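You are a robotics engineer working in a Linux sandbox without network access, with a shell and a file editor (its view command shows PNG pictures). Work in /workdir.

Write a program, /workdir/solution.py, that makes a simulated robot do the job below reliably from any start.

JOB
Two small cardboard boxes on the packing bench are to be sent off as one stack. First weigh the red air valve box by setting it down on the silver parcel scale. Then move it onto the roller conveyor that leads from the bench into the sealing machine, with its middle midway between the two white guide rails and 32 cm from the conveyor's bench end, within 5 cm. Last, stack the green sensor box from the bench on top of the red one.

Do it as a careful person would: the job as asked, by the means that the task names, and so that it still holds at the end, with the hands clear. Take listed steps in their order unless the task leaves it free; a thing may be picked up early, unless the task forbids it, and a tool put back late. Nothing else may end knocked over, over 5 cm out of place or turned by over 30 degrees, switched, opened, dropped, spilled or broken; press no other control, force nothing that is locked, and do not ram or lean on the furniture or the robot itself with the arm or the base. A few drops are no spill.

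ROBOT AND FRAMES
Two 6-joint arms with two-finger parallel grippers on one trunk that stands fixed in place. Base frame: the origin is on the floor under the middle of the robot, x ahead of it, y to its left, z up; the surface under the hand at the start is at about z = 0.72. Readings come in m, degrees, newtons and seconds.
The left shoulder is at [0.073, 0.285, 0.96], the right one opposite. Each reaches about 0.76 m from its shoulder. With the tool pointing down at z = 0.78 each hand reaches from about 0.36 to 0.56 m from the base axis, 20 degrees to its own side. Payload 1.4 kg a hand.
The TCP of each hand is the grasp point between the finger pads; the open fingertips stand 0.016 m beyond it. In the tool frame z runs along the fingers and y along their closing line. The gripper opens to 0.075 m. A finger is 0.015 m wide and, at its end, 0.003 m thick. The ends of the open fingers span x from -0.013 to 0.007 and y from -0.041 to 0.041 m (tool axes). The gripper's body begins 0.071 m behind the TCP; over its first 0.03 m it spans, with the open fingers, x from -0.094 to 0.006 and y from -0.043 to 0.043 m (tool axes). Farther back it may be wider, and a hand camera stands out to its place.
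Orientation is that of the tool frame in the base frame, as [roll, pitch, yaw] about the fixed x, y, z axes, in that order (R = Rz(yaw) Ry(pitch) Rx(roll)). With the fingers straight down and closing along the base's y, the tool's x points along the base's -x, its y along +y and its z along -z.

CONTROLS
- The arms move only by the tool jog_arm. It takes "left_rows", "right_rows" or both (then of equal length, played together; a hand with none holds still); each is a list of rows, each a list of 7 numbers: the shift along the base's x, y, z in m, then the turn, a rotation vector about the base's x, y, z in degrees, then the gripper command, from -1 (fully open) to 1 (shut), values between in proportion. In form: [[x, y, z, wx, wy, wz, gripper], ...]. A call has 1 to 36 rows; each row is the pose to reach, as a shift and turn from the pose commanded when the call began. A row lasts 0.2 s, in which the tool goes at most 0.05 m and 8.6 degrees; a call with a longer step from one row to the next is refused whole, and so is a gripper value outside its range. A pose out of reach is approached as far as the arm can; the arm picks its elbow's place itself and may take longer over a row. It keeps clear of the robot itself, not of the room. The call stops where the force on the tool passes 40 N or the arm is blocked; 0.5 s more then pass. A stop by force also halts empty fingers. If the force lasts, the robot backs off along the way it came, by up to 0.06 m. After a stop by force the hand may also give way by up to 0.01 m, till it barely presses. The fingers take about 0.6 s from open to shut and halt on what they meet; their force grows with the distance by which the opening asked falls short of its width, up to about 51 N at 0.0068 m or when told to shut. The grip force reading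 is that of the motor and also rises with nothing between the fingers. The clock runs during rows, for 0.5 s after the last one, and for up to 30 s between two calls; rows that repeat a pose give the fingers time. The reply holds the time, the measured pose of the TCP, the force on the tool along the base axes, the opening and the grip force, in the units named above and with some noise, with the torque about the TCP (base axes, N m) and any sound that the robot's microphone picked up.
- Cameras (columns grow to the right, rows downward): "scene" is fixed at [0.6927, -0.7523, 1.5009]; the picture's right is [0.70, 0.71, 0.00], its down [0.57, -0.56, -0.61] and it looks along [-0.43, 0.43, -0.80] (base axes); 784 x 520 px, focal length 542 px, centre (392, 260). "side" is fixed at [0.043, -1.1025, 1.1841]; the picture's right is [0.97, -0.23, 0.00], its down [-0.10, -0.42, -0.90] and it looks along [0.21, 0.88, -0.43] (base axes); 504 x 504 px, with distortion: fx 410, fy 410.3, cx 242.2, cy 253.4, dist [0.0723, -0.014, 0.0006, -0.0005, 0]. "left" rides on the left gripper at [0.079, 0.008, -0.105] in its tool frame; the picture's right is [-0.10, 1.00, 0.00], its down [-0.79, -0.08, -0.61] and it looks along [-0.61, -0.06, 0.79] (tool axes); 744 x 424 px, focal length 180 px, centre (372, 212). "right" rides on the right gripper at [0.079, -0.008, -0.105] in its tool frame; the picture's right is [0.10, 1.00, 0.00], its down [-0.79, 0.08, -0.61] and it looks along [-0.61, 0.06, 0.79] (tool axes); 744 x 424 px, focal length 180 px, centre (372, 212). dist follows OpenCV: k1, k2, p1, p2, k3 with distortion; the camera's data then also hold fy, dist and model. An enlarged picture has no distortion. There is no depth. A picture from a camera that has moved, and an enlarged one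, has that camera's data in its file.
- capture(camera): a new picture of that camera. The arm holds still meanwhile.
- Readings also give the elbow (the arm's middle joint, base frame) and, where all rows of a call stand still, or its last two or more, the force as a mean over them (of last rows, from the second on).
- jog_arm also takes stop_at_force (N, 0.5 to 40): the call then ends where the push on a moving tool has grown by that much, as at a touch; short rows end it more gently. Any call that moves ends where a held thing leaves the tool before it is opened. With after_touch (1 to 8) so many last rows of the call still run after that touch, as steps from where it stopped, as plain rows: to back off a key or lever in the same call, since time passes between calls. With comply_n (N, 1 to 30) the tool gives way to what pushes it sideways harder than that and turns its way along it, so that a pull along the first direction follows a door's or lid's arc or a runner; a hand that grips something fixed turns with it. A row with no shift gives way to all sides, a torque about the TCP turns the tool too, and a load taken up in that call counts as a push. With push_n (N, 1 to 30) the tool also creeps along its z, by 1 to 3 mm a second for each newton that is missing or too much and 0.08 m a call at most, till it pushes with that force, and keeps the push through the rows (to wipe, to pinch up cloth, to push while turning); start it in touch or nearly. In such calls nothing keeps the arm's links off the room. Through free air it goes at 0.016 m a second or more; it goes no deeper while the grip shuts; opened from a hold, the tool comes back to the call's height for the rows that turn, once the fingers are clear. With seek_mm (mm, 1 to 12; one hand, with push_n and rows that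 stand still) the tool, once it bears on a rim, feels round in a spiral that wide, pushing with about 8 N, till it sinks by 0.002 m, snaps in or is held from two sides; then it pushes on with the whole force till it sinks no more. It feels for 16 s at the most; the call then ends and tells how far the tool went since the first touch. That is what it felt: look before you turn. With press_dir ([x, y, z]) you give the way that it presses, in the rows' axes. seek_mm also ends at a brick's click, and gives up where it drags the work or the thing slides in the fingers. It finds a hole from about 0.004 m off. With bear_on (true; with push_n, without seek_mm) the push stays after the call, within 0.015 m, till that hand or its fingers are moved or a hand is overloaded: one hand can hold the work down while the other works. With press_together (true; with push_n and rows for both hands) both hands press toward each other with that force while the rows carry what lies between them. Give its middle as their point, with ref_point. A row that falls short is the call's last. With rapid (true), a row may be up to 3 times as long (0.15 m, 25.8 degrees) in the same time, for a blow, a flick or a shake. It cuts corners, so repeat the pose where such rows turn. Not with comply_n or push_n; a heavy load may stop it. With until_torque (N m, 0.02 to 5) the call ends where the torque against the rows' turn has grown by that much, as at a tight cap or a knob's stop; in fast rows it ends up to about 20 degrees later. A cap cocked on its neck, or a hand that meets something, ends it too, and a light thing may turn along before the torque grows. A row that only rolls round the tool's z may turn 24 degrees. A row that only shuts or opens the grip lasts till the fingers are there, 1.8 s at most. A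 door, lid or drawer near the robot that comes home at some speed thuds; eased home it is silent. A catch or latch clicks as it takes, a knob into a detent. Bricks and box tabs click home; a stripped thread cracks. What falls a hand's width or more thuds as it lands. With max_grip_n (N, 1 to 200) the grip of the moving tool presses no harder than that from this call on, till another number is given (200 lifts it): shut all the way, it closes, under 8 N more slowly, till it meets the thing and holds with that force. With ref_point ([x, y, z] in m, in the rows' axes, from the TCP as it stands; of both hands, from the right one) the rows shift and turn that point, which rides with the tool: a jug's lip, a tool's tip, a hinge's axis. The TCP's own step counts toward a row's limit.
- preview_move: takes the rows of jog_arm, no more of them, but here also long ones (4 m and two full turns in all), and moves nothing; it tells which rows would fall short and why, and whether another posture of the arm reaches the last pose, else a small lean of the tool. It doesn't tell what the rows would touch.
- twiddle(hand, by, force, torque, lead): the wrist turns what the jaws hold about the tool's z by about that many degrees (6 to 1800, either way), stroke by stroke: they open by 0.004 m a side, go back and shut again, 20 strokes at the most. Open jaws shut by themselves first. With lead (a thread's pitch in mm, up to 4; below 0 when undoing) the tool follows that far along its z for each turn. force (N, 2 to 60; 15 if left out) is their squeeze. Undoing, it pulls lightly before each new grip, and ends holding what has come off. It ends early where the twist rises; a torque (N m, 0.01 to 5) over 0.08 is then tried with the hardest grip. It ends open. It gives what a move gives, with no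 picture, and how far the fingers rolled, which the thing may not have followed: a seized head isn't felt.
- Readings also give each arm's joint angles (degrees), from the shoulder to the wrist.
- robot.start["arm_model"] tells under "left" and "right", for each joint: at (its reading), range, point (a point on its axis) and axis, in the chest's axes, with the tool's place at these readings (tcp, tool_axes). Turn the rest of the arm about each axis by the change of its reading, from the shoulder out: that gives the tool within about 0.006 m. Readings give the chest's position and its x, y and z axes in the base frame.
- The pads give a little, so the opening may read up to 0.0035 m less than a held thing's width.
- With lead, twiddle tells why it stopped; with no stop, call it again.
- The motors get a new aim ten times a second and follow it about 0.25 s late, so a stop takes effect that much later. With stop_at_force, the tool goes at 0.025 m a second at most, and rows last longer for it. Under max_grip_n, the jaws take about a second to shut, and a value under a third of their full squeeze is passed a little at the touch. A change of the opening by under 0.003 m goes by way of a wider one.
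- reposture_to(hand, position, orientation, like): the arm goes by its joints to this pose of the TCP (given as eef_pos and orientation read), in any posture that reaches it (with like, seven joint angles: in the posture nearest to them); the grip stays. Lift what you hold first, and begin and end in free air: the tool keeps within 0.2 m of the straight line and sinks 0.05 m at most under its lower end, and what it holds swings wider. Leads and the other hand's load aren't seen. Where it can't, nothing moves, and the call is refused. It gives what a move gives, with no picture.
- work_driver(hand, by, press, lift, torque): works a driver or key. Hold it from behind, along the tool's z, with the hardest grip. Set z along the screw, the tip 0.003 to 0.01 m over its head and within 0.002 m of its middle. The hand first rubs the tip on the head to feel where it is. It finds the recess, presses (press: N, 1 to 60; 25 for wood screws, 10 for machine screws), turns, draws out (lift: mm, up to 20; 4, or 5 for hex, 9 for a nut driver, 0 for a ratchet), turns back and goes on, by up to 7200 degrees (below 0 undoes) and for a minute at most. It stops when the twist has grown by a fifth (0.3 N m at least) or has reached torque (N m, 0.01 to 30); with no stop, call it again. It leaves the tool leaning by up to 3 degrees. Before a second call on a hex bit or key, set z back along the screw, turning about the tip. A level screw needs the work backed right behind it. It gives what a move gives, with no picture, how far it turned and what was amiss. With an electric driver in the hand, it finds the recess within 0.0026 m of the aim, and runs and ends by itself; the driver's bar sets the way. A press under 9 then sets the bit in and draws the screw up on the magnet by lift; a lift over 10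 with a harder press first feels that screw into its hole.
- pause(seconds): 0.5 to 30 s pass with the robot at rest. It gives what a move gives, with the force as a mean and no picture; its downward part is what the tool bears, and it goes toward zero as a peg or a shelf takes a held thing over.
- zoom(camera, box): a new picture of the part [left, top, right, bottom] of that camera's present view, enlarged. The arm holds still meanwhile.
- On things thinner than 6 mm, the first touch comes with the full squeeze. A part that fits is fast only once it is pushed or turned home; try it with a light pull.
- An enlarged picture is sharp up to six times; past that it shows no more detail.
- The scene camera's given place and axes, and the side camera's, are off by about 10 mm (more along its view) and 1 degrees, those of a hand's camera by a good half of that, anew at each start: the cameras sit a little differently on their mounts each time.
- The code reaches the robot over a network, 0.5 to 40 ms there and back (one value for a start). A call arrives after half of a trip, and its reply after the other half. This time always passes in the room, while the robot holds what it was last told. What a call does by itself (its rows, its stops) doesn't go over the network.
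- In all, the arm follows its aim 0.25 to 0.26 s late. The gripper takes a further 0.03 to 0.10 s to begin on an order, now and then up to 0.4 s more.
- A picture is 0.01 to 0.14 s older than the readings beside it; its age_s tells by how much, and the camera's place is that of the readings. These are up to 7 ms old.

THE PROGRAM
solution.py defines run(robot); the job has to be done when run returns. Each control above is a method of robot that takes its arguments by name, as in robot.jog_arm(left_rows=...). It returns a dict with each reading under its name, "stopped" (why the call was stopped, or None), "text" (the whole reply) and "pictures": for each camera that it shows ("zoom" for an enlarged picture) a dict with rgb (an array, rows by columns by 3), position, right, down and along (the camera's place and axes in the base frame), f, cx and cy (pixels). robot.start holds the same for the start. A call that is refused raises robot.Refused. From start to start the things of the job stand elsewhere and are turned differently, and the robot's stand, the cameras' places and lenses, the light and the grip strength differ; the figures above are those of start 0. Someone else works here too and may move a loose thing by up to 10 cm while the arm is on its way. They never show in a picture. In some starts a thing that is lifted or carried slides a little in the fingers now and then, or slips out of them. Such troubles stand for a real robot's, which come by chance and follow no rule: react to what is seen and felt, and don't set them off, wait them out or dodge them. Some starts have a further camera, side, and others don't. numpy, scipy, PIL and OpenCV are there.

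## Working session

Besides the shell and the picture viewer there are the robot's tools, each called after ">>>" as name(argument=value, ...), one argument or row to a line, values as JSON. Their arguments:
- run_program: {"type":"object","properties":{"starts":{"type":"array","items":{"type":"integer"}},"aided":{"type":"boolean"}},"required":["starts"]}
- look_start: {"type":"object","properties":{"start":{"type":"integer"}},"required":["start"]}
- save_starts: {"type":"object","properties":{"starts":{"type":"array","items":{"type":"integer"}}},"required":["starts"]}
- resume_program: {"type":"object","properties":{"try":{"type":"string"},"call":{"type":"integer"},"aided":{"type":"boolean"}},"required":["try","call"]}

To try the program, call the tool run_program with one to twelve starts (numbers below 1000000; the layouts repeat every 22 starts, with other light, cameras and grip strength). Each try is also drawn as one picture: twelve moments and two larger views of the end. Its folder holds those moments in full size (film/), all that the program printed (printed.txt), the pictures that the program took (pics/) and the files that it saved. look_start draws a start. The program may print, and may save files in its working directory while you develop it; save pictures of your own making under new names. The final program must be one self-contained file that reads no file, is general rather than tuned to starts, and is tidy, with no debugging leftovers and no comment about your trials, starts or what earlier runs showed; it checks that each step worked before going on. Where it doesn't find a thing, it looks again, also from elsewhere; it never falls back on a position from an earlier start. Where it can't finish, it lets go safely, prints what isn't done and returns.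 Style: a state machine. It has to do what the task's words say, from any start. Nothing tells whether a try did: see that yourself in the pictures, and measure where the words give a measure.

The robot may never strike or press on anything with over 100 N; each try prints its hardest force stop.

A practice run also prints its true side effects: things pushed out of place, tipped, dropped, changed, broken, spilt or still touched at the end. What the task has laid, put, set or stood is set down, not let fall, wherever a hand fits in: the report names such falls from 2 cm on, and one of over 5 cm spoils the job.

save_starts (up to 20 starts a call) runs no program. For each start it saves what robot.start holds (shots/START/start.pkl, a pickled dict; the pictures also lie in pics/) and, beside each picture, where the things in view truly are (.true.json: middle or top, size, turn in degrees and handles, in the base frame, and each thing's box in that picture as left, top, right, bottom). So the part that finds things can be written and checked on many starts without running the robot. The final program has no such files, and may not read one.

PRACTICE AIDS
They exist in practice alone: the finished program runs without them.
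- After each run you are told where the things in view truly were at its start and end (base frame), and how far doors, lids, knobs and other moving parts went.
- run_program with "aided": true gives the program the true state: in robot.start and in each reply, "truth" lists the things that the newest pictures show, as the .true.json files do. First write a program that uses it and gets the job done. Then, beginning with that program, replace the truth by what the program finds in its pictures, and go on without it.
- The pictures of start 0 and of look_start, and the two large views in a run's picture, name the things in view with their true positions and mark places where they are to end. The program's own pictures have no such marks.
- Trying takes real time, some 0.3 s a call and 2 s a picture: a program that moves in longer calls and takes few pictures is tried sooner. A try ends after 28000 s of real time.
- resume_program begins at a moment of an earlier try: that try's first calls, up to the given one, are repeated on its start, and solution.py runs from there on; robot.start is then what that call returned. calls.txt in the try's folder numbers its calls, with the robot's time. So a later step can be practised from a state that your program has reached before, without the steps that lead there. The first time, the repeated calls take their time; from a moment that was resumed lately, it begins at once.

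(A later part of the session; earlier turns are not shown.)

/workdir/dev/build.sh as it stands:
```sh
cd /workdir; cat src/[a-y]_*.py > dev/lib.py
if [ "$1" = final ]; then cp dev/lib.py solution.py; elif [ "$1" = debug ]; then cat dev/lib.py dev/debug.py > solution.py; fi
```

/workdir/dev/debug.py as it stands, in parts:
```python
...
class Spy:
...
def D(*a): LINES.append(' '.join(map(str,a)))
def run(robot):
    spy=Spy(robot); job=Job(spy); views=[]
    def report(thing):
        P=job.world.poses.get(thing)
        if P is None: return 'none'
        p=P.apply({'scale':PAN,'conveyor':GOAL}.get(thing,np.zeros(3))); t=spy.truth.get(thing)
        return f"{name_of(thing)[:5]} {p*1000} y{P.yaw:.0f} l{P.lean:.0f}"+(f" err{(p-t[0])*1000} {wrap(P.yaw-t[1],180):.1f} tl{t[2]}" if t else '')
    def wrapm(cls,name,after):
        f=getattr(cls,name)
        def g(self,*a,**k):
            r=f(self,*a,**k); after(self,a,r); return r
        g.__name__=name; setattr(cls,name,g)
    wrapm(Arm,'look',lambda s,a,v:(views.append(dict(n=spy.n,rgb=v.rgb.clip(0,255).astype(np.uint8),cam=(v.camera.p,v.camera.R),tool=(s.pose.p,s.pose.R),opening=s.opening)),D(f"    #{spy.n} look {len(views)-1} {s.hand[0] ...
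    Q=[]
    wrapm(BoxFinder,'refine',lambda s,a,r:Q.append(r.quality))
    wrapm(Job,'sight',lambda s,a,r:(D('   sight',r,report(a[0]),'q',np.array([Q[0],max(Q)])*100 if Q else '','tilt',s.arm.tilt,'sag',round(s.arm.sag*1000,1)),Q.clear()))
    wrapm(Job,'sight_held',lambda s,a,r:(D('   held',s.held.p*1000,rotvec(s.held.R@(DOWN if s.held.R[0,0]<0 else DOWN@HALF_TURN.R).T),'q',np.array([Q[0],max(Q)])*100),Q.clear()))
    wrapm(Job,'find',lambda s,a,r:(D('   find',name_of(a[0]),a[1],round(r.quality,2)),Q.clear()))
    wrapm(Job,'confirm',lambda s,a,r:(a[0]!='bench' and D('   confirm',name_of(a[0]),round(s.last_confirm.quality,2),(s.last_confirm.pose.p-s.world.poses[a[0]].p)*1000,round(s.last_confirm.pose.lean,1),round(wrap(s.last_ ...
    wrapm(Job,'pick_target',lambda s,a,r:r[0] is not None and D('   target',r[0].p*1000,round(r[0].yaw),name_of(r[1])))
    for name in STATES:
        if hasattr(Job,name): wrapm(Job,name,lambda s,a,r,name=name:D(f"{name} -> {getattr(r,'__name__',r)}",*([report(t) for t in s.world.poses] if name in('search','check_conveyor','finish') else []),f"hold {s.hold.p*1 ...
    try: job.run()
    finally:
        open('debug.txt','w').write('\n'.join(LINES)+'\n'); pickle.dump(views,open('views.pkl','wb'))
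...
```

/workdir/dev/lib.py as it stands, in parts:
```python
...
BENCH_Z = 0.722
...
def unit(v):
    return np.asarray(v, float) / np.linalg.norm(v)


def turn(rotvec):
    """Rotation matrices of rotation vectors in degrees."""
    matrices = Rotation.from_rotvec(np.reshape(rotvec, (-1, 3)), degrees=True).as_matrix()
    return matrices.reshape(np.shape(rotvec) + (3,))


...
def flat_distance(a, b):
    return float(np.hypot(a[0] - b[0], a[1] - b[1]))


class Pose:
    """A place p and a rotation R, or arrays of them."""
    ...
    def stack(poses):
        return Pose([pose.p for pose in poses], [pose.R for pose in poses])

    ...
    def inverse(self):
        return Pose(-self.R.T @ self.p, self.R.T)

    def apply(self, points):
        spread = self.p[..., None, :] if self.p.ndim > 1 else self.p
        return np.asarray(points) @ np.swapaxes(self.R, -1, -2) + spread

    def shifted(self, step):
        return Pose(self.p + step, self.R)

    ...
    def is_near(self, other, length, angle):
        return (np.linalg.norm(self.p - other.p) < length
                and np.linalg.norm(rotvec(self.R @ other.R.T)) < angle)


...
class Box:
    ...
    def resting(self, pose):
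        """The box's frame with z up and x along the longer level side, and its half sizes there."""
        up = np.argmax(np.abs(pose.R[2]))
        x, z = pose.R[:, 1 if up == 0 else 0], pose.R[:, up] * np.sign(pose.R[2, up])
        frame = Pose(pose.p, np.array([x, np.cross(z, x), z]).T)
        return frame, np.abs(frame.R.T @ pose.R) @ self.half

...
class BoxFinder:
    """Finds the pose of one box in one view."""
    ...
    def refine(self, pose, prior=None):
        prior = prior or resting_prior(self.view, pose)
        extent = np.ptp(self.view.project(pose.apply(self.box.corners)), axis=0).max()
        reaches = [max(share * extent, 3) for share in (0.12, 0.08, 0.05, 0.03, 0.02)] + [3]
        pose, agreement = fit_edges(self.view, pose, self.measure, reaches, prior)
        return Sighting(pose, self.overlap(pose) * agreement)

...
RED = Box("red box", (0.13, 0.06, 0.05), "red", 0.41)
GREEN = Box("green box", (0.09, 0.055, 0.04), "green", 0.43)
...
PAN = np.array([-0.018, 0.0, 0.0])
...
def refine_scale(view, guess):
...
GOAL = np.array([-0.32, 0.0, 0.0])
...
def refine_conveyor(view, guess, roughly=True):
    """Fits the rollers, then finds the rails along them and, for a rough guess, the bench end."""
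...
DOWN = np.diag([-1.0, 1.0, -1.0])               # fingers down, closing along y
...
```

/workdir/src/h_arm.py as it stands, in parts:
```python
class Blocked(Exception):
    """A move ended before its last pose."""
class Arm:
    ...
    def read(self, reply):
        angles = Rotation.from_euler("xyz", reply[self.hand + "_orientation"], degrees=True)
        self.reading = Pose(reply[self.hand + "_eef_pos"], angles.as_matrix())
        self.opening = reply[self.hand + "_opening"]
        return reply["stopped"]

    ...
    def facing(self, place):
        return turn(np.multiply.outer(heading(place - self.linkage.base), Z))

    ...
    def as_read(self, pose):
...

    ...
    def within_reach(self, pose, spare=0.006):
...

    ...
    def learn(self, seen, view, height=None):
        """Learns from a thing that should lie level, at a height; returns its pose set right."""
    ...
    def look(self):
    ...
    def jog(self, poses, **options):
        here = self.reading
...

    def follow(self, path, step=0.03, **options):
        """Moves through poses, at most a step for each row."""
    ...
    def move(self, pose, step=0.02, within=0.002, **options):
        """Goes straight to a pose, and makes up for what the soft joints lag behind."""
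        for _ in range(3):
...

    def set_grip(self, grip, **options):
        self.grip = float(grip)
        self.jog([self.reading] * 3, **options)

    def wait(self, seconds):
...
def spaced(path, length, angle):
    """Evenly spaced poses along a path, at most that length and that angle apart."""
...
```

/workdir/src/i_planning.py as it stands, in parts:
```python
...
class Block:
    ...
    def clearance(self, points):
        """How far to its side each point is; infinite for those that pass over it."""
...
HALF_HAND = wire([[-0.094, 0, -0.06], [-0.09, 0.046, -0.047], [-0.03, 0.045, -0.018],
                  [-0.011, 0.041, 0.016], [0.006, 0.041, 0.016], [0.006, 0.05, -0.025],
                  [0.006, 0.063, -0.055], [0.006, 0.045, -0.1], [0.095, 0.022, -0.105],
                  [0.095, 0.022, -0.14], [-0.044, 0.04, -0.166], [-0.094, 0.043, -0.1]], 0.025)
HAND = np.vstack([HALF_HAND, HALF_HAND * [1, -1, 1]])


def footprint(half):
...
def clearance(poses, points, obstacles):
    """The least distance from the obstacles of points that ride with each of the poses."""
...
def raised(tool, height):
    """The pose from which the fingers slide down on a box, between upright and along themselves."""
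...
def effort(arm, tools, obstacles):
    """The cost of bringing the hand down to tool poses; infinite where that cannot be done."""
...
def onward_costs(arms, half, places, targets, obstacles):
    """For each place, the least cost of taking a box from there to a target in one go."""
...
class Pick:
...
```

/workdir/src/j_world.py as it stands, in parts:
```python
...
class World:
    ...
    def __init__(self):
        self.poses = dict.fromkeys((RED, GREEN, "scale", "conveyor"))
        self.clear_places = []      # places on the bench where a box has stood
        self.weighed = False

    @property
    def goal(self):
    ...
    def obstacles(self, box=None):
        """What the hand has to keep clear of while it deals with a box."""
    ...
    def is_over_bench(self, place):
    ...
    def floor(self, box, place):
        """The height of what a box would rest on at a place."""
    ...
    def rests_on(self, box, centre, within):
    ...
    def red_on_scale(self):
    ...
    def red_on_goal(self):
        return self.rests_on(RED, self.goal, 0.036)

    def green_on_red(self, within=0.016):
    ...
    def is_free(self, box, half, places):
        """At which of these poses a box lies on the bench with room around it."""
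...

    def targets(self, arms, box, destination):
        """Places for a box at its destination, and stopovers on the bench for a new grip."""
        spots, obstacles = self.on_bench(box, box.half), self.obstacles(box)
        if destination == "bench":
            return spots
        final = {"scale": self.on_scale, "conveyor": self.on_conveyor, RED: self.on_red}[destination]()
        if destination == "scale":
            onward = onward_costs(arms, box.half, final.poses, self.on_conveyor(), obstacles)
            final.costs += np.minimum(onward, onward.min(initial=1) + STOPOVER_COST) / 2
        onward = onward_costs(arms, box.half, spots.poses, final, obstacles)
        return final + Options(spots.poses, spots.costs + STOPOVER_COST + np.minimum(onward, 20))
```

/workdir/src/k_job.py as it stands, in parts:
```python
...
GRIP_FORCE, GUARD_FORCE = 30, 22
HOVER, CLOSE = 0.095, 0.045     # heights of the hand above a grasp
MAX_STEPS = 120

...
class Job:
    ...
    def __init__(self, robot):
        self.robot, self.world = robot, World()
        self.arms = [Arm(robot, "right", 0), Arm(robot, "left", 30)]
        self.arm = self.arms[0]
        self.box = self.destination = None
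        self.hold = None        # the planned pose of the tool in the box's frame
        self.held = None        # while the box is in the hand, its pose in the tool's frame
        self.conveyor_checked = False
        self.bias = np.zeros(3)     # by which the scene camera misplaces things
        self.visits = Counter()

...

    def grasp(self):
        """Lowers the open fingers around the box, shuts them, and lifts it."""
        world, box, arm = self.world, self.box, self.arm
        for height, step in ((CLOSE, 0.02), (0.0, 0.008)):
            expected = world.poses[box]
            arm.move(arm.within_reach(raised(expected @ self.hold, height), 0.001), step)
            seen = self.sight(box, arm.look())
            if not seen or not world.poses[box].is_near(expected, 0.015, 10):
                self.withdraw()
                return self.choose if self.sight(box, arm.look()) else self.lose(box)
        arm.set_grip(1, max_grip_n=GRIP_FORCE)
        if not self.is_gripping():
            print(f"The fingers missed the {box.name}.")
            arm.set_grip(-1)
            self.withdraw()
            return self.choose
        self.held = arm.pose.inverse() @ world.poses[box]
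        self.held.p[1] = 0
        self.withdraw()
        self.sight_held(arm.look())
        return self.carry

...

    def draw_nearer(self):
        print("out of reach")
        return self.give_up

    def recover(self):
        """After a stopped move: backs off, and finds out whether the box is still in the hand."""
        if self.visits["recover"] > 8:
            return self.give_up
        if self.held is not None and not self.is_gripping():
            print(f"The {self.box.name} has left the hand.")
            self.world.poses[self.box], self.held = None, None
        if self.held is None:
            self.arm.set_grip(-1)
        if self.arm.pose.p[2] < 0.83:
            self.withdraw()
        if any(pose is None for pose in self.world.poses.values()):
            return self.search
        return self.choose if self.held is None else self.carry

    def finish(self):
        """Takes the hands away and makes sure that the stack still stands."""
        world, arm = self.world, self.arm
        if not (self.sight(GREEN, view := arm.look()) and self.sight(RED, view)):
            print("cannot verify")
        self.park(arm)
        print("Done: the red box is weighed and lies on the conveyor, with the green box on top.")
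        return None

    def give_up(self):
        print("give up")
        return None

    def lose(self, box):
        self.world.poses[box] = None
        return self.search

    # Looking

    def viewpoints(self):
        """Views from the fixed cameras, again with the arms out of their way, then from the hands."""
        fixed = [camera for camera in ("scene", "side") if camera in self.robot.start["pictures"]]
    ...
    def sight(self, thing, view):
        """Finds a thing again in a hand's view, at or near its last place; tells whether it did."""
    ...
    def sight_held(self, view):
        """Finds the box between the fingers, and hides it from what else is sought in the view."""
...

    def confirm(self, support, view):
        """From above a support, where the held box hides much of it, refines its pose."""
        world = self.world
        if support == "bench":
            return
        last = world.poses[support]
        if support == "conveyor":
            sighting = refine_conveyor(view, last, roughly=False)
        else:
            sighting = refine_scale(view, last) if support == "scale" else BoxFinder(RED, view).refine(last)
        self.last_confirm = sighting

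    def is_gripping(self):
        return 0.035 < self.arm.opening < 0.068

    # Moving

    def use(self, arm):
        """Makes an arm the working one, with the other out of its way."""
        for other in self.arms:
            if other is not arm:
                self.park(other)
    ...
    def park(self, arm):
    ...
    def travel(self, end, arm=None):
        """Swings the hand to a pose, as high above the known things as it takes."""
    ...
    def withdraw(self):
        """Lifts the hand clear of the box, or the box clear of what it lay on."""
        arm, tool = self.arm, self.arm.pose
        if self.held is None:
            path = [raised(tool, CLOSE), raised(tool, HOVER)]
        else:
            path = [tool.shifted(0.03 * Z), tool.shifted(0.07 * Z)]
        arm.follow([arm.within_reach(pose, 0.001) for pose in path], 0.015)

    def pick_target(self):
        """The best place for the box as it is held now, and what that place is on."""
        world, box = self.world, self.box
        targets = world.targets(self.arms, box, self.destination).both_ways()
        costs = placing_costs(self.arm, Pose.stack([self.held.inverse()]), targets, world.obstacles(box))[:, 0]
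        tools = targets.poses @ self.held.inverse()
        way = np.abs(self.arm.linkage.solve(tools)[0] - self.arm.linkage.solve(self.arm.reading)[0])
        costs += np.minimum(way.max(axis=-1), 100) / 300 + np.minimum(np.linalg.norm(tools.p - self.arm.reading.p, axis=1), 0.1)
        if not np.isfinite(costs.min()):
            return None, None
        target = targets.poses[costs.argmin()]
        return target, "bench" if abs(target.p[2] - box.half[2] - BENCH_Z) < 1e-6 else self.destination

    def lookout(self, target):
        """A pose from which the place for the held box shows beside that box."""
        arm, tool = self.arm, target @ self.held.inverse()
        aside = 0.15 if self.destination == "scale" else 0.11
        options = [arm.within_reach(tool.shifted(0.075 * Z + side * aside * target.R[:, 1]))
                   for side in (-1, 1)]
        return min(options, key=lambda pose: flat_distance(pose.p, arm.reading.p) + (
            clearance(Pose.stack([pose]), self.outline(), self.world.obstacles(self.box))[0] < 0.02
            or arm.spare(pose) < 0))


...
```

```bash
cd /workdir; grep -v "^    #.* jog\|look" runs/009_start7/debug.txt | cut -c1-170 | tail -42; echo ======; grep -n -B6 -A14 "left the tool" runs/009_start11/debug.txt | cut -c1-190
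```

```text
check_placing -> choose 
choose -> approach 
   sight True red b [ 465.9 -455.1  765. ] y-30 l0 err[-0.1 -3.1  0. ] -0.2 tl0 q [76.7 76.7] tilt [-1.6  0.2  0. ] sag -1.3
approach -> grasp hold [0. 0. 0.] [0. 0. 0.]
   sight True red b [ 467.2 -454.4  765. ] y-30 l0 err[ 1.2 -2.4  0. ] -0.2 tl0 q [88.7 88.7] tilt [-1.7  0.3  0. ] sag -0.4
   sight True red b [ 468.7 -452.7  765. ] y-30 l0 err[ 2.7 -0.7  0. ] 0.2 tl0 q [84.2 84.2] tilt [-2.8  0.4  0. ] sag -0.1
   held [-0.9  0.5 -1.6] [-0.3  0.4 -0.2] q [85.9 85.9]
grasp -> carry 
   target [  33.2 -534.8  745. ] 180 conveyor
carry -> set_down 
   target [  33.2 -534.8  745. ] 180 conveyor
   held [-0.4  0.1  3.8] [-1.6 -1.5 -0.3] q [64.2 64.2]
   confirm conveyor 0.4 [-8.  -4.2 -7. ] 2.6 -0.1
   target [  33.2 -534.8  745. ] 180 conveyor
set_down -> check_placing 
   sight True red b [  36.1 -531.6  745. ] y180 l0 err[-1.9 -0.6  0. ] -0.4 tl0 q [50. 50.] tilt [-1.3  3.5  0. ] sag 6.6
check_placing -> choose 
choose -> approach 
   sight True green [ 435.  -250.7  742. ] y17 l0 err[-2.   5.3  0. ] -0.4 tl0 q [ 0.  60.3] tilt [1.4 1.1 0. ] sag -0.1
approach -> choose hold [0. 0. 5.] [-0.  0.  0.]
choose -> approach 
   sight True green [ 434.8 -249.5  742. ] y17 l0 err[-2.2  6.5  0. ] -0.5 tl0 q [87.1 87.1] tilt [2.7 1.  0. ] sag -1.6
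approach -> grasp hold [-0.  0.  5.] [0. 0. 0.]
   sight True green [ 436.9 -252.7  742. ] y17 l0 err[-0.1  3.3  0. ] -0.5 tl0 q [89.4 89.4] tilt [2.5 1.1 0. ] sag -2.3
   sight True green [ 438.7 -256.7  742. ] y16 l0 err[ 1.7 -0.7  0. ] -0.9 tl0 q [90. 90.] tilt [1.2 0.7 0. ] sag -2.5
   held [-1.5 -0.3  3.5] [-1.4 -0.3 -0.7] q [87.3 87.3]
grasp -> carry 
   target [  36.1 -531.6  790. ] 0 red box
   held [-1.  -0.4  3.2] [-1.2  0.2 -0.7] q [84.9 84.9]
   sight True red b [  40.1 -531.1  745. ] y-180 l0 err[ 2.1 -0.1  0. ] 0.1 tl0 q [81.1 81.1] tilt [0.9 1.3 0. ] sag 6.7
carry -> set_down 
   target [  40.1 -531.1  790. ] 0 red box
   held [-1.5 -0.5  3.1] [-0.6 -0.6 -0.6] q [81.1 81.1]
   confirm red box 0.91 [ 0.2 -0.1 -3. ] 0.1 0.3
   target [  40.1 -531.1  790. ] 0 red box
set_down -> check_placing 
   sight True green [  38.5 -525.6  790. ] y0 l0 err[-1.5  2.4  0. ] -0.8 tl0 q [77.5 77.5] tilt [-1.4  3.   0. ] sag 3.3
check_placing -> choose 
choose -> finish 
   sight True green [  38.2 -523.3  790. ] y0 l0 err[-1.8  4.7  0. ] -0.9 tl0 q [79.7 79.7] tilt [-1.9  4.6  0. ] sag 3.2
   sight True red b [  42.8 -522.8  745. ] y-179 l0 err[4.8 8.2 0. ] 1.2 tl0 q [76.6 76.6] tilt [1.6 4.5 0. ] sag 3.4
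finish -> None red b [  42.8 -522.8  745. ] y-179 l0 err[4.8 8.2 0. ] 1.2 tl0 green [  38.2 -523.3  790. ] y0 l0 err[-1.8  4.7  0. ] -0.9 tl0 scale [ 464.4 -453.8  740. ]
======
34-   sight True red b [ 414.6 -167.7  747. ] y100 l0 err[-2.4  8.3  0. ] 1.5 tl0 q [91.3 91.3] tilt [-2.2  2.3  0. ] sag -0.4
35-    #22 jog r 6 p [ 415.7 -166.1  748.6] F [-3.3 -2.1  1.9] o 74.9 0.1  
36-    #23 jog r 1 p [ 413.8 -168.4  745.4] F [-1.2 -1.   0.9] o 74.9 0.2  
37-    #24 look 6 r fq0.99
38-   sight True red b [ 414.1 -167.5  747. ] y99 l0 err[-2.9  8.5  0. ] 1.3 tl0 q [89.5 89.5] tilt [-2.1  2.8  0. ] sag -0.6
39-    #25 jog r 3 p [ 414.3 -167.5  745.5] F [0.2 0.1 0.8] o 59.8 26.0  
40:    #26 jog r 5 p [ 409.9 -170.7  804. ] F [-4.1 -2.  -0.2] o 28.9 0.1 stopped in row 5 (right hand): the held thing left the tool; the commanded pose is now the measured one ['stopped in
41-    #27 jog r 3 p [ 410.2 -171.   804.2] F [ 0.6  0.  -0.3] o 74.9 0.0  
42-    #28 jog r 7 p [ 411.3 -171.3  892.9] F [-1.7 -0.5 -2.1] o 74.9 0.0  
43-recover -> search 
44-   find red box scene 0.73
45-search -> choose red b [ 403.7 -156.4  747. ] y99 l0 err[-1.3 21.6  0. ] -0.1 tl0 green [ 541.5 -285.8  742. ] y35 l0 err[ -0.5 -23.8   0. ] 0.2 tl0 scale [ 419.9 -513.5  740. ] y0 l0 err
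46-choose -> approach 
47-    #30 jog r 2 p [ 410.7 -155.   854.2] F [4.1 0.7 1.2] o 74.9 0.1  
48-    #31 look 7 r fq0.99
49-   sight True red b [ 404.  -166.3  747. ] y100 l0 err[-1.  11.7  0. ] 1.4 tl0 q [85.5 85.5] tilt [-0.8  2.7  0. ] sag -0.1
50-approach -> grasp hold [0. 0. 0.] [-0.  0.  0.]
51-    #32 jog r 4 p [ 403.4 -163.8  789.6] F [-0.9 -0.2  1.5] o 74.9 0.1  
52-    #33 jog r 1 p [ 402.3 -166.3  787.8] F [-0.5  0.   0.9] o 74.9 0.0  
53-    #34 jog r 1 p [ 401.6 -167.2  788. ] F [-0.6  1.4 -2.4] o 74.9 0.1  
54-    #35 look 8 r fq0.99
--
142-   sight True green [ 543.  -256.7  742. ] y36 l0 err[1.  5.3 0. ] 1.1 tl0 q [86.8 86.8] tilt [1.  6.6 0. ] sag -2.8
143-    #85 jog r 6 p [ 546.8 -254.7  747.8] F [-4.4 -1.3  1.6] o 74.9 0.0  
144-    #86 jog r 1 p [ 543.2 -255.9  743.2] F [-3.7 -0.2  2.1] o 74.9 0.1  
145-    #87 look 24 r fq0.99
146-   sight True green [ 545.9 -259.4  742. ] y36 l0 err[3.9 2.6 0. ] 0.9 tl0 q [90.5 90.5] tilt [0.3 5.6 0. ] sag -2.6
147-    #88 jog r 3 p [ 541.8 -256.2  741.5] F [1.3 1.1 0.5] o 55.4 27.5  
148:    #89 jog r 5 p [ 536.1 -257.3  797.4] F [ 0.3 -0.3  0.1] o 25.5 0.0 stopped in row 5 (right hand): the held thing left the tool; the commanded pose is now the measured one ['stopped i
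149-    #90 jog r 3 p [ 535.9 -257.6  797.4] F [3.5 1.1 0.3] o 74.9 0.0  
150-    #91 jog r 7 p [ 549.6 -255.7  897.1] F [-11.5  -1.4  -4. ] o 74.9 0.1  
151-recover -> search 
152-   find green box scene 0.7
153-search -> choose red b [  28.1 -554.9  745. ] y1 l0 err[-10.9 -20.9   0. ] 1.6 tl0 green [ 530.5 -241.6  742. ] y35 l0 err[ 0.5 20.4  0. ] 0.7 tl0 scale [ 430.4 -504.9  740. ] y1 l0 err[
154-choose -> approach 
155-    #93 jog r 3 p [ 519.3 -246.4  827.9] F [9.4 0.9 0.9] o 74.9 0.0  
156-    #94 look 25 r fq0.99
157-   sight True green [ 518.5 -255.   742. ] y35 l0 err[-11.5   7.    0. ] 1.5 tl0 q [43.5 87.7] tilt [2.4 5.2 0. ] sag -10.7
158-approach -> grasp hold [0. 0. 5.] [-0.  0.  0.]
159-    #95 jog r 3 p [ 516.6 -250.2  783.6] F [10.1  2.2 -1.7] o 74.9 0.1  
160-    #96 jog r 1 p [ 516.3 -253.6  781. ] F [ 5.2  0.6 -1.3] o 74.9 0.0  
161-    #97 jog r 1 p [ 519.7 -254.6  784.7] F [-2.7  1.3 -1.1] o 74.9 0.1  
162-    #98 look 26 r fq0.99
```

```bash
cd /workdir; python - <<'E'
p='src/h_arm.py'; s=open(p).read()
s=s.replace('''    def set_grip(self''','''    def press(self, pose, force):
        """Creeps toward a pose until it is reached or the hand bears on something."""
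        self.jog(spaced([self.reading, self.as_read(pose)], 0.004, 1)[:36], stop_at_force=force)

    def set_grip(self''')
open(p,'w').write(s)

p='src/i_planning.py'; s=open(p).read()
s=s.rstrip('\n')+'''


def plan_drag(arms, top, shift, obstacles):
    """The best way to put the shut fingertips on a point and to draw them along by a shift."""
    picks = []
    for arm in arms:
        R = np.array([arm.facing(top) @ turn(Z * yaw) @ turn(-Y * pitch) @ DOWN
                      for pitch in range(-20, 51, 10) for yaw in (-60, -30, 0, 30, 60)])
        tools = Pose(top - R @ FINGERTIP, R)
        costs = effort(arm, tools, obstacles) + effort(arm, tools.shifted(shift), obstacles)
        costs += np.linalg.norm(R - arm.facing(top) @ turn(-Y * 25) @ DOWN, axis=(1, 2))
        picks.append(Pick(costs.min(), arm, tools[costs.argmin()].shifted(-top)))
    return min(picks, key=lambda pick: pick.cost)


'''
s=s.replace("HAND = np.vstack([HALF_HAND, HALF_HAND * [1, -1, 1]])\n","HAND = np.vstack([HALF_HAND, HALF_HAND * [1, -1, 1]])\nFINGERTIP = np.array([-0.007, 0, 0.015])\n")
open(p,'w').write(s)

p='src/j_world.py'; s=open(p).read()
s=s.replace("        self.weighed = False\n","        self.weighed = False\n        self.delivered = None       # where the red box was found to lie right on the conveyor\n")
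s=s.replace('''        return self.rests_on(RED, self.goal, 0.036)
''','''        return any(self.rests_on(RED, place, 0.035) for place in (self.goal, self.delivered)
                   if place is not None)
''')
s=s.replace('''    def targets(''','''    def best_shift(self, arms, box, targets):
        """The shift of a box, along a free way, after which it is easiest to pick up."""
        (frame, half), obstacles = box.resting(self.poses[box]), self.obstacles(box)
        shifts = np.array([length * turn(Z * angle) @ X
                           for length in (0.03, 0.06, 0.09, 0.12) for angle in range(0, 360, 20)])
        frames = Pose.stack([frame] * len(shifts))
        places, outline = frames.shifted(shifts), footprint(half)
        room = [clearance(frames.shifted(share * shifts), outline, obstacles) for share in (0, 0.3, 0.6, 1)]
        free = np.min(room, axis=0) > np.minimum(room[0], 0.012) - 0.002
        if self.is_over_bench(frame.p):
            free &= self.is_free(box, half, places)
        costs = np.minimum(onward_costs(arms, half, places, targets, obstacles), 20)
        costs += 3 * np.linalg.norm(shifts, axis=1)
        costs += 5 * np.min([np.linalg.norm(places.p - arm.linkage.base, axis=1) for arm in arms], axis=0)
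        return shifts[free][costs[free].argmin()] if free.any() else None

    def targets(''')
open(p,'w').write(s)

p='src/k_job.py'; s=open(p).read()
a=s.index("    def grasp(self"); b=s.index("    def lose(self")
s=s[:a]+'''    def draw_nearer(self):
        """Slides a box that cannot be gripped where it lies, with the fingertips on its top."""
        world, box = self.world, self.box
        if self.visits["draw_nearer"] > 8:
            return self.give_up
        expected, targets = world.poses[box], world.targets(self.arms, box, self.destination)
        shift = world.best_shift(self.arms, box, targets)
        if shift is None:
            return self.give_up
        to_top = box.height(expected.R) / 2 * Z - 0.006 * unit(shift)
        drag = plan_drag(self.arms, expected.p + to_top, shift, world.obstacles(box))
        if not np.isfinite(drag.cost):
            return self.give_up
        arm = self.use(drag.arm)
        for height in (0.07, 0.025):
            self.travel(arm.within_reach(drag.hold.shifted(world.poses[box].p + to_top + height * Z)))
            if not self.sight(box, arm.look()):
                return self.lose(box)
            if not world.poses[box].is_near(expected, 0.025, 15):
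                return self.choose
        tool = drag.hold.shifted(world.poses[box].p + to_top)
        arm.set_grip(1, max_grip_n=GRIP_FORCE)
        arm.move(arm.within_reach(tool.shifted(0.008 * Z), 0.001), 0.01)
        arm.press(tool.shifted(-DRAG_DEPTH * Z), GUARD_FORCE)
        arm.follow([tool.shifted(-DRAG_DEPTH * Z), tool.shifted(shift - DRAG_DEPTH * Z)], 0.008)
        arm.follow([arm.within_reach(tool.shifted(shift + 0.06 * Z))], 0.02)
        arm.set_grip(-1)
        world.poses[box] = world.poses[box].shifted(shift)
        return self.choose if self.sight(box, arm.look()) else self.lose(box)

    def grasp(self):
        """Lowers the open fingers around the box, shuts them, and lifts it."""
        world, box, arm = self.world, self.box, self.arm
        for height, options in ((CLOSE, {}), (0.0, {"stop_at_force": GUARD_FORCE})):
            expected = world.poses[box]
            arm.move(arm.within_reach(raised(expected @ self.hold, height), 0.001), 0.015, **options)
            seen = self.sight(box, arm.look())
            if not seen or not world.poses[box].is_near(expected, 0.015, 10):
                self.withdraw()
                return self.choose if self.sight(box, arm.look()) else self.lose(box)
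        arm.set_grip(1, max_grip_n=GRIP_FORCE)
        if not self.is_gripping():
            raise Blocked(f"the fingers missed the {box.name}")
        self.held = arm.pose.inverse() @ world.poses[box]
        self.held.p[1] = 0
        self.withdraw()
        self.sight_held(arm.look())
        return self.carry

    def carry(self):
        """Takes the box toward its place, and looks at that place from beside it."""
        world, arm = self.world, self.arm
        target, support = self.pick_target()
        if target is None:
            return self.give_up
        if support in ("scale", RED):
            self.travel(self.lookout(target))
            view = arm.look()
            self.sight_held(view)
            if not self.sight(support, view):
                return self.lose(support)
            if support is RED and not world.red_on_goal():
                self.destination = "bench"
        return self.set_down

    def set_down(self):
        """Lowers the box onto its place and lets go."""
        world, box, arm = self.world, self.box, self.arm
        for attempt in range(3):
            target, support = self.pick_target()
            if target is None:
                return self.give_up
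            above = arm.within_reach((target @ self.held.inverse()).shifted(CARRY * Z))
            if attempt and arm.pose.is_near(above, 0.02, 10):
                break
            self.travel(above)
            view = arm.look()
            self.sight_held(view)
            if not self.confirm(support, view) and self.visits["doubt"] < 2:
                self.visits["doubt"] += 1
                return self.carry
        tool = target @ self.held.inverse()
        arm.move(arm.within_reach(tool.shifted(0.014 * Z), 0.001), 0.012)
        arm.press(tool.shifted(-0.004 * Z), GUARD_FORCE)
        if not arm.pose.is_near(tool, 0.018, 8):
            raise Blocked(f"the {box.name} did not come down on its place")
        self.let_go()
        return self.check_placing

    def check_placing(self):
        """Sees where the box has come to rest; on the scale it is left time to be weighed."""
        world, box, arm = self.world, self.box, self.arm
        arm.wait(2.0 if self.destination == "scale" else 0.5)
        view = arm.look()
        if not self.sight(box, view):
            return self.lose(box)
        if self.destination == "scale" and world.red_on_scale():
            print("The red box is weighed.")
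            world.weighed = True
        if self.destination == "conveyor" and world.rests_on(RED, world.goal, 0.035):
            world.delivered = world.poses[RED].p - RED.half[2] * Z
        return self.choose

    def recover(self):
        """After a stopped move: finds out whether the box is still in the hand, and backs off."""
        if self.visits["recover"] > 12:
            return self.give_up
        if self.held is not None and not self.is_gripping():
            print(f"The {self.box.name} has left the hand.")
            self.world.poses[self.box], self.held = None, None
        if self.held is None:
            self.arm.set_grip(-1)
        if self.arm.pose.p[2] < BENCH_Z + HOVER:
            self.withdraw()
        if any(pose is None for pose in self.world.poses.values()):
            return self.search
        return self.choose if self.held is None else self.carry

    def finish(self):
        """Makes sure that the stack stands as it should, and takes the hands away."""
        world, view = self.world, self.arm.look()
        for box in (GREEN, RED):
            if not self.sight(box, view) and self.visits["finish"] == 1:
                return self.lose(box)
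        if not (world.red_on_goal() and world.green_on_red(0.02)):
            return self.choose
        self.park(self.arm)
        print("Done: the red box is weighed and lies on the conveyor, with the green box on top.")
        return None

    def give_up(self):
        """Sets down what the hand holds, takes the hand away and tells what is not done."""
        world, arm = self.world, self.arm
        try:
            if self.held is not None:
                pose = arm.pose @ self.held
                drop = pose.apply(self.box.corners)[:, 2].min() - world.floor(self.box, pose.p)
                arm.press(arm.pose.shifted(-(drop + 0.003) * Z), GUARD_FORCE)
                self.let_go()
            self.park(arm)
        except (Blocked, self.robot.Refused) as trouble:
            print(f"give_up: {trouble}")
        delivered = all(world.poses[thing] is not None for thing in (RED, "conveyor")) and world.red_on_goal()
        stacked = delivered and world.poses[GREEN] is not None and world.green_on_red()
        steps = {"weighing the red box": world.weighed, "setting it on the conveyor": delivered,
                 "stacking the green box on it": stacked}
        print("Not done:", "; ".join(step for step, done in steps.items() if not done) or "the last check")
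        return None

'''+s[b:]
s=s.replace('''    def lose(self, box):
        self.world.poses[box] = None''','''    def lose(self, thing):
        self.world.poses[thing] = None''')
a=s.index("    def confirm(self"); b=s.index("    def is_gripping")
s=s[:a]+'''    def confirm(self, support, view):
        """Refines the pose of a support from above it; tells whether it is still there."""
        if support == "bench":
            return True
        last = self.world.poses[support]
        if support == "conveyor":
            sighting, point = refine_conveyor(view, last, roughly=False), GOAL
        elif support == "scale":
            sighting, point = refine_scale(view, last), PAN
        else:
            sighting, point = BoxFinder(RED, view).refine(last), np.zeros(3)
        self.last_confirm = sighting
        shift = (sighting.pose.apply(point) - last.apply(point)) * [1, 1, 0]
        agrees = sighting.quality > 0.35 and np.linalg.norm(shift) < 0.022
        if agrees and support is RED:
            self.world.poses[RED] = self.arm.learn(sighting.pose, view, last.p[2])
        elif agrees:
            self.world.poses[support] = last.shifted(shift)
        return agrees or support == "conveyor"

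'''+s[b:]
s=s.replace('''            path = [tool.shifted(0.03 * Z), tool.shifted(0.07 * Z)]
''','''            path = [tool.shifted(CARRY * Z)]
''')
s=s.replace('''    def pick_target(self''','''    def let_go(self):
        self.world.poses[self.box], self.held = self.arm.pose @ self.held, None
        self.arm.set_grip(-1)
        self.withdraw()

    def pick_target(self''')
s=s.replace("tool.shifted(0.075 * Z + side * aside","tool.shifted(CARRY * Z + side * aside")
s=s.replace("key=lambda pose: flat_distance(pose.p, arm.reading.p) + (","key=lambda pose: flat_distance(pose.p, arm.reading.p)\n                   + flat_distance(pose.p, arm.linkage.base) / 2 + (")
s=s.replace("MAX_STEPS = 120","CARRY = 0.042                   # height of a held box above its place\nDRAG_DEPTH = 0.008              # how far below a box's top the soft arm is sent to bear on it\nMAX_STEPS = 150")
s=s.replace("        self.bias = np.zeros(3)     # by which the scene camera misplaces things\n","")
open(p,'w').write(s)

p='dev/debug.py'; s=open(p).read()
a=s.index("    wrapm(Job,'confirm'"); b=s.index("    wrapm(Job,'pick_target'")
s=s[:a]+"""    wrapm(Job,'confirm',lambda s,a,r:(a[0]!='bench' and D('   confirm',r,round(s.last_confirm.quality,2),'raw',s.last_confirm.pose.apply({'scale':PAN,'conveyor':GOAL}.get(a[0],np.zeros(3)))*1000,round(s.last_confirm.pose.lean,1),report(a[0])),Q.clear()))
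"""+s[b:]
open(p,'w').write(s)
E
cat > dev/brief.sh <<'E'
# brief view of a run's log
grep -v "^    #.* look\|^choose\|^carry\|^set_down ->\|^check_placing\|^grasp ->" runs/$1/debug.txt | awk '!/^    #.* jog/ || /stopped|reach/' | sed 's/ tl0//; s/  */ /g' | cut -c1-${2:-150}
E
sh dev/build.sh debug; python -c "import solution"
```

```text
(no output)
```

>>> run_program(
  starts=[12,3],
  aided=true,
)

```text
start 12: the program ran to its end; ended at 113 s after 93 calls; force stops 0; side effects: none; picture: runs/010_start12/film.png
truly, at the start (base frame, m): parts pack middle [0.485, -0.245, 0.747], turned 114.0 degrees; parcel scale pan top [0.562, -0.482, 0.74], turned 90.0 degrees; infeed conveyor top [0.125, -0.586, 0.72], turned 90.0 degrees; parts pack middle [0.683, -0.16, 0.742], turned -72.0 degrees; measuring jug middle [0.55, 0.13, 0.794], turned 70.0 degrees; fourth infeed roller middle [0.224, -0.618, 0.698], turned to 0.0 degrees (shut 0.0, open 360.0); third infeed roller middle [0.285, -0.618, 0.698], turned to 0.0 degrees (shut 0.0, open 360.0); fifth infeed roller middle [0.162, -0.618, 0.698], turned to 0.0 degrees (shut 0.0, open 360.0); second infeed roller middle [0.347, -0.618, 0.698], turned to 0.0 degrees (shut 0.0, open 360.0); sixth infeed roller middle [0.101, -0.618, 0.698], turned to 0.0 degrees (shut 0.0, open 360.0); first infeed roller middle [0.408, -0.618, 0.698], turned to 0.0 degrees (shut 0.0, open 360.0); seventh infeed roller middle [0.039, -0.618, 0.698], turned to 0.0 degrees (shut 0.0, open 360.0); parcel scale middle [0.58, -0.482, 0.731], turned 90.0 degrees; eighth infeed roller middle [-0.022, -0.618, 0.698], turned to 0.0 degrees (shut 0.0, open 360.0)
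truly, at the end (base frame, m): parts pack middle [0.133, -0.587, 0.745], turned 2.0 degrees; parcel scale pan top [0.562, -0.482, 0.74], turned 90.0 degrees; infeed conveyor top [0.125, -0.586, 0.72], turned 90.0 degrees; parts pack middle [0.778, -0.148, 0.742], turned -68.0 degrees; pen pot middle [0.53, 0.54, 0.771], turned 90.0 degrees; third infeed roller middle [0.285, -0.618, 0.698], turned to 0.0 degrees (shut 0.0, open 360.0); parcel scale middle [0.58, -0.482, 0.731], turned 90.0 degrees; fourth infeed roller middle [0.224, -0.618, 0.698], turned to 0.0 degrees (shut 0.0, open 360.0); second infeed roller middle [0.347, -0.618, 0.698], turned to 0.0 degrees (shut 0.0, open 360.0)
truly, parts that move: fourth infeed roller turns from 0 (shut) to 360 (open) degrees: 0 at the start, 0 to 0 on the way, 0 at the end; third infeed roller turns from 0 (shut) to 360 (open) degrees: 0 at the start, 0 to 0 on the way, 0 at the end; fifth infeed roller turns from 0 (shut) to 360 (open) degrees: 0 at the start, 0 to 0 on the way, -0 at the end; second infeed roller turns from 0 (shut) to 360 (open) degrees: 0 at the start, 0 to 0 on the way, 0 at the end; sixth infeed roller turns from 0 (shut) to 360 (open) degrees: 0 at the start, 0 to 0 on the way, 0 at the end; first infeed roller turns from 0 (shut) to 360 (open) degrees: 0 at the start, 0 to 0 on the way, 0 at the end; seventh infeed roller turns from 0 (shut) to 360 (open) degrees: 0 at the start, 0 to 0 on the way, 0 at the end; eighth infeed roller turns from 0 (shut) to 360 (open) degrees: 0 at the start, 0 to 0 on the way, 0 at the end
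The red box is weighed.
Not done: stacking the green box on it

start 3: the program ran to its end; ended at 144 s after 112 calls; force stops 0; side effects: none; picture: runs/010_start3/film.png
truly, at the start (base frame, m): parts pack middle [0.444, 0.148, 0.747], turned -39.0 degrees; parcel scale pan top [0.599, 0.054, 0.74], turned 135.0 degrees; infeed conveyor top [0.362, -0.326, 0.72], turned 135.0 degrees; parts pack middle [0.535, 0.346, 0.742], turned -147.0 degrees; measuring jug middle [0.192, 0.521, 0.794], turned 148.0 degrees; fourth infeed roller middle [0.454, -0.279, 0.698], turned to 0.0 degrees (shut 0.0, open 360.0); third infeed roller middle [0.497, -0.235, 0.698], turned to 0.0 degrees (shut 0.0, open 360.0); fifth infeed roller middle [0.41, -0.322, 0.698], turned to 0.0 degrees (shut 0.0, open 360.0); second infeed roller middle [0.541, -0.192, 0.698], turned to 0.0 degrees (shut 0.0, open 360.0); parcel scale tare button middle [0.634, 0.167, 0.741], slid to -0.0 (shut 0.0, open 0.002); sixth infeed roller middle [0.367, -0.366, 0.698], turned to 0.0 degrees (shut 0.0, open 360.0); plain side flap of box a-twelve middle [0.626, 0.52, 1.025], turned to -5.0 degrees (shut 90.0, open -10.0); parcel scale middle [0.612, 0.067, 0.731], turned 135.0 degrees; first infeed roller middle [0.584, -0.148, 0.698], turned to 0.0 degrees (shut 0.0, open 360.0); seventh infeed roller middle [0.323, -0.409, 0.698], turned to 0.0 degrees (shut 0.0, open 360.0)
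truly, at the end (base frame, m): parts pack middle [0.366, -0.319, 0.745], turned 44.0 degrees; parcel scale pan top [0.599, 0.054, 0.74], turned 135.0 degrees; infeed conveyor top [0.362, -0.326, 0.72], turned 135.0 degrees; parts pack middle [0.367, -0.325, 0.79], turned -136.0 degrees; measuring jug middle [0.192, 0.521, 0.794], turned 148.0 degrees; sixth infeed roller middle [0.367, -0.366, 0.698], turned to 0.0 degrees (shut 0.0, open 360.0); seventh infeed roller middle [0.323, -0.409, 0.698], turned to 0.0 degrees (shut 0.0, open 360.0); fifth infeed roller middle [0.41, -0.322, 0.698], turned to -0.0 degrees (shut 0.0, open 360.0); eighth infeed roller middle [0.28, -0.453, 0.698], turned to 0.0 degrees (shut 0.0, open 360.0); fourth infeed roller middle [0.454, -0.279, 0.698], turned to 0.0 degrees (shut 0.0, open 360.0); ninth infeed roller middle [0.236, -0.496, 0.698], turned to 0.0 degrees (shut 0.0, open 360.0); third infeed roller middle [0.497, -0.235, 0.698], turned to 0.0 degrees (shut 0.0, open 360.0); plain side flap of box a-twelve middle [0.626, 0.52, 1.025], turned to -5.0 degrees (shut 90.0, open -10.0); tenth infeed roller middle [0.193, -0.54, 0.698], turned to 0.0 degrees (shut 0.0, open 360.0); second infeed roller middle [0.541, -0.192, 0.698], turned to 0.0 degrees (shut 0.0, open 360.0); eleventh infeed roller middle [0.15, -0.583, 0.698], turned to 0.0 degrees (shut 0.0, open 360.0)
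truly, parts that move: fourth infeed roller turns from 0 (shut) to 360 (open) degrees: 0 at the start, 0 to 0 on the way, 0 at the end; third infeed roller turns from 0 (shut) to 360 (open) degrees: 0 at the start, 0 to 0 on the way, 0 at the end; fifth infeed roller turns from 0 (shut) to 360 (open) degrees: 0 at the start, 0 to 0 on the way, -0 at the end; second infeed roller turns from 0 (shut) to 360 (open) degrees: 0 at the start, 0 to 0 on the way, 0 at the end; parcel scale tare button slides from 0 (shut) to 2 (open) mm: -0 at the start, -0 to -0 on the way, -0 at the end; sixth infeed roller turns from 0 (shut) to 360 (open) degrees: 0 at the start, 0 to 0 on the way, 0 at the end; plain side flap of box a-twelve turns from 90 (shut) to -10 (open) degrees: -5 at the start, -5 to -5 on the way, -5 at the end; first infeed roller turns from 0 (shut) to 360 (open) degrees: 0 at the start, 0 to 0 on the way, 0 at the end
The red box is weighed.
grasp: the arm fell short
set_down: the arm fell short
grasp: the arm fell short
Done: the red box is weighed and lies on the conveyor, with the green box on top.
```

```bash
cd /workdir; tail -32 runs/010_start12/debug.txt | cut -c1-170; echo =====; grep -B3 -A3 "reach" runs/010_start3/debug.txt | cut -c1-230; grep confirm runs/010_start*/debug.txt | cut -c1-200
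```

```text
   find green box scene 0.0
   find green box side 0.66
    #74 look 20 r fq0.97
   find green box right 0.0
    #75 jog r 3 p [ 358.2 -299.   968.8] F [-4.1 -0.4  0.8] o 74.8 0.0  
    #76 look 21 r fq0.97
   find green box right 0.2
    #77 jog r 6 p [ 269.2 -514.6  965.8] F [ 0.2 -0.8  1.6] o 74.8 0.1  
    #78 look 22 r fq0.97
   find green box right 0.52
    #80 jog r 4 p [ 138.6 -590.3  965.1] F [ 1.  -5.4  2.1] o 74.8 0.1  
    #81 look 23 r fq0.97
   find green box right 0.0
    #82 jog r 15 p [ 301.7 -130.   967.1] F [1.6 0.2 0.8] o 74.8 0.1  
    #83 look 24 r fq0.97
   find green box right 0.0
    #84 jog r 6 p [ 281.6 -297.4  999.2] F [4.7 0.4 2.4] o 74.8 0.0  
    #85 jog l 5 p [361.6 301.5 966.4] F [2.4 0.9 2.4] o 75.0 0.0  
    #86 look 25 l fq1.00
   find green box left 0.13
    #88 jog l 6 p [287.2 105.9 959. ] F [-2.5  3.2 -0.4] o 75.0 0.0  
    #89 look 26 l fq1.00
   find green box left 0.0
    #90 jog l 10 p [304.2 471.3 954.7] F [-3.8 -3.2 -0.4] o 75.0 0.0  
    #91 look 27 l fq1.00
   find green box left 0.17
search -> choose red b [ 129.5 -602.2  745. ] y1 l0 err[ -3.5 -15.2   0. ] -1.0 tl0 green [ 787.6 -127.8  742. ] y-67 l0 err[ 9.6 20.2  0. ] 0.6 tl0 scale [ 558.1 -504.5 
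choose -> approach 
approach -> draw_nearer hold [0.  0.  1.1] [180.  -0. -20.]
draw_nearer -> give_up 
    #93 jog l 3 p [252.5 414.  988.7] F [4.1 4.1 2.6] o 75.0 0.1  
give_up -> None 
=====
runs/010_start12/debug.txt:   confirm True 0.57 raw [ 558.1 -504.5  736.8] 2.7 scale [ 558.1 -504.5  740. ] y2 l0 err[ -3.9 -22.5   0. ] 1.8 tl0
runs/010_start12/debug.txt:   confirm True 0.59 raw [ 118.2 -600.8  721. ] 0.3 conve [ 118.2 -600.8  720. ] y1 l0 err[ -6.8 -14.8   0. ] 1.0 tl0
runs/010_start12/debug.txt:   confirm True 0.57 raw [ 117.7 -601.2  720.8] 0.7 conve [ 117.7 -601.2  720. ] y1 l0 err[ -7.3 -15.2   0. ] 1.0 tl0
runs/010_start3/debug.txt:   confirm True 0.7 raw [596.9  60.9 742.9] 1.1 scale [596.9  60.9 740. ] y47 l0 err[-2.1  6.9  0. ] 2.4 tl0
runs/010_start3/debug.txt:   confirm True 0.87 raw [602.9  52.9 742.5] 2.1 scale [602.9  52.9 740. ] y47 l0 err[ 3.9 -1.1  0. ] 2.4 tl0
runs/010_start3/debug.txt:   confirm True 0.89 raw [601.6  52.7 741.3] 2.1 scale [601.6  52.7 740. ] y47 l0 err[ 2.6 -1.3  0. ] 2.4 tl0
runs/010_start3/debug.txt:   confirm True 0.69 raw [ 364.5 -320.5  708.7] 1.2 conve [ 364.5 -320.5  720. ] y47 l0 err[2.5 5.5 0. ] 1.7 tl0
runs/010_start3/debug.txt:   confirm True 0.84 raw [ 368.7 -319.8  742.9] 1.4 red b [ 367.7 -321.8  745. ] y46 l0 err[ 1.7 -2.8  0. ] 2.1 tl0
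```

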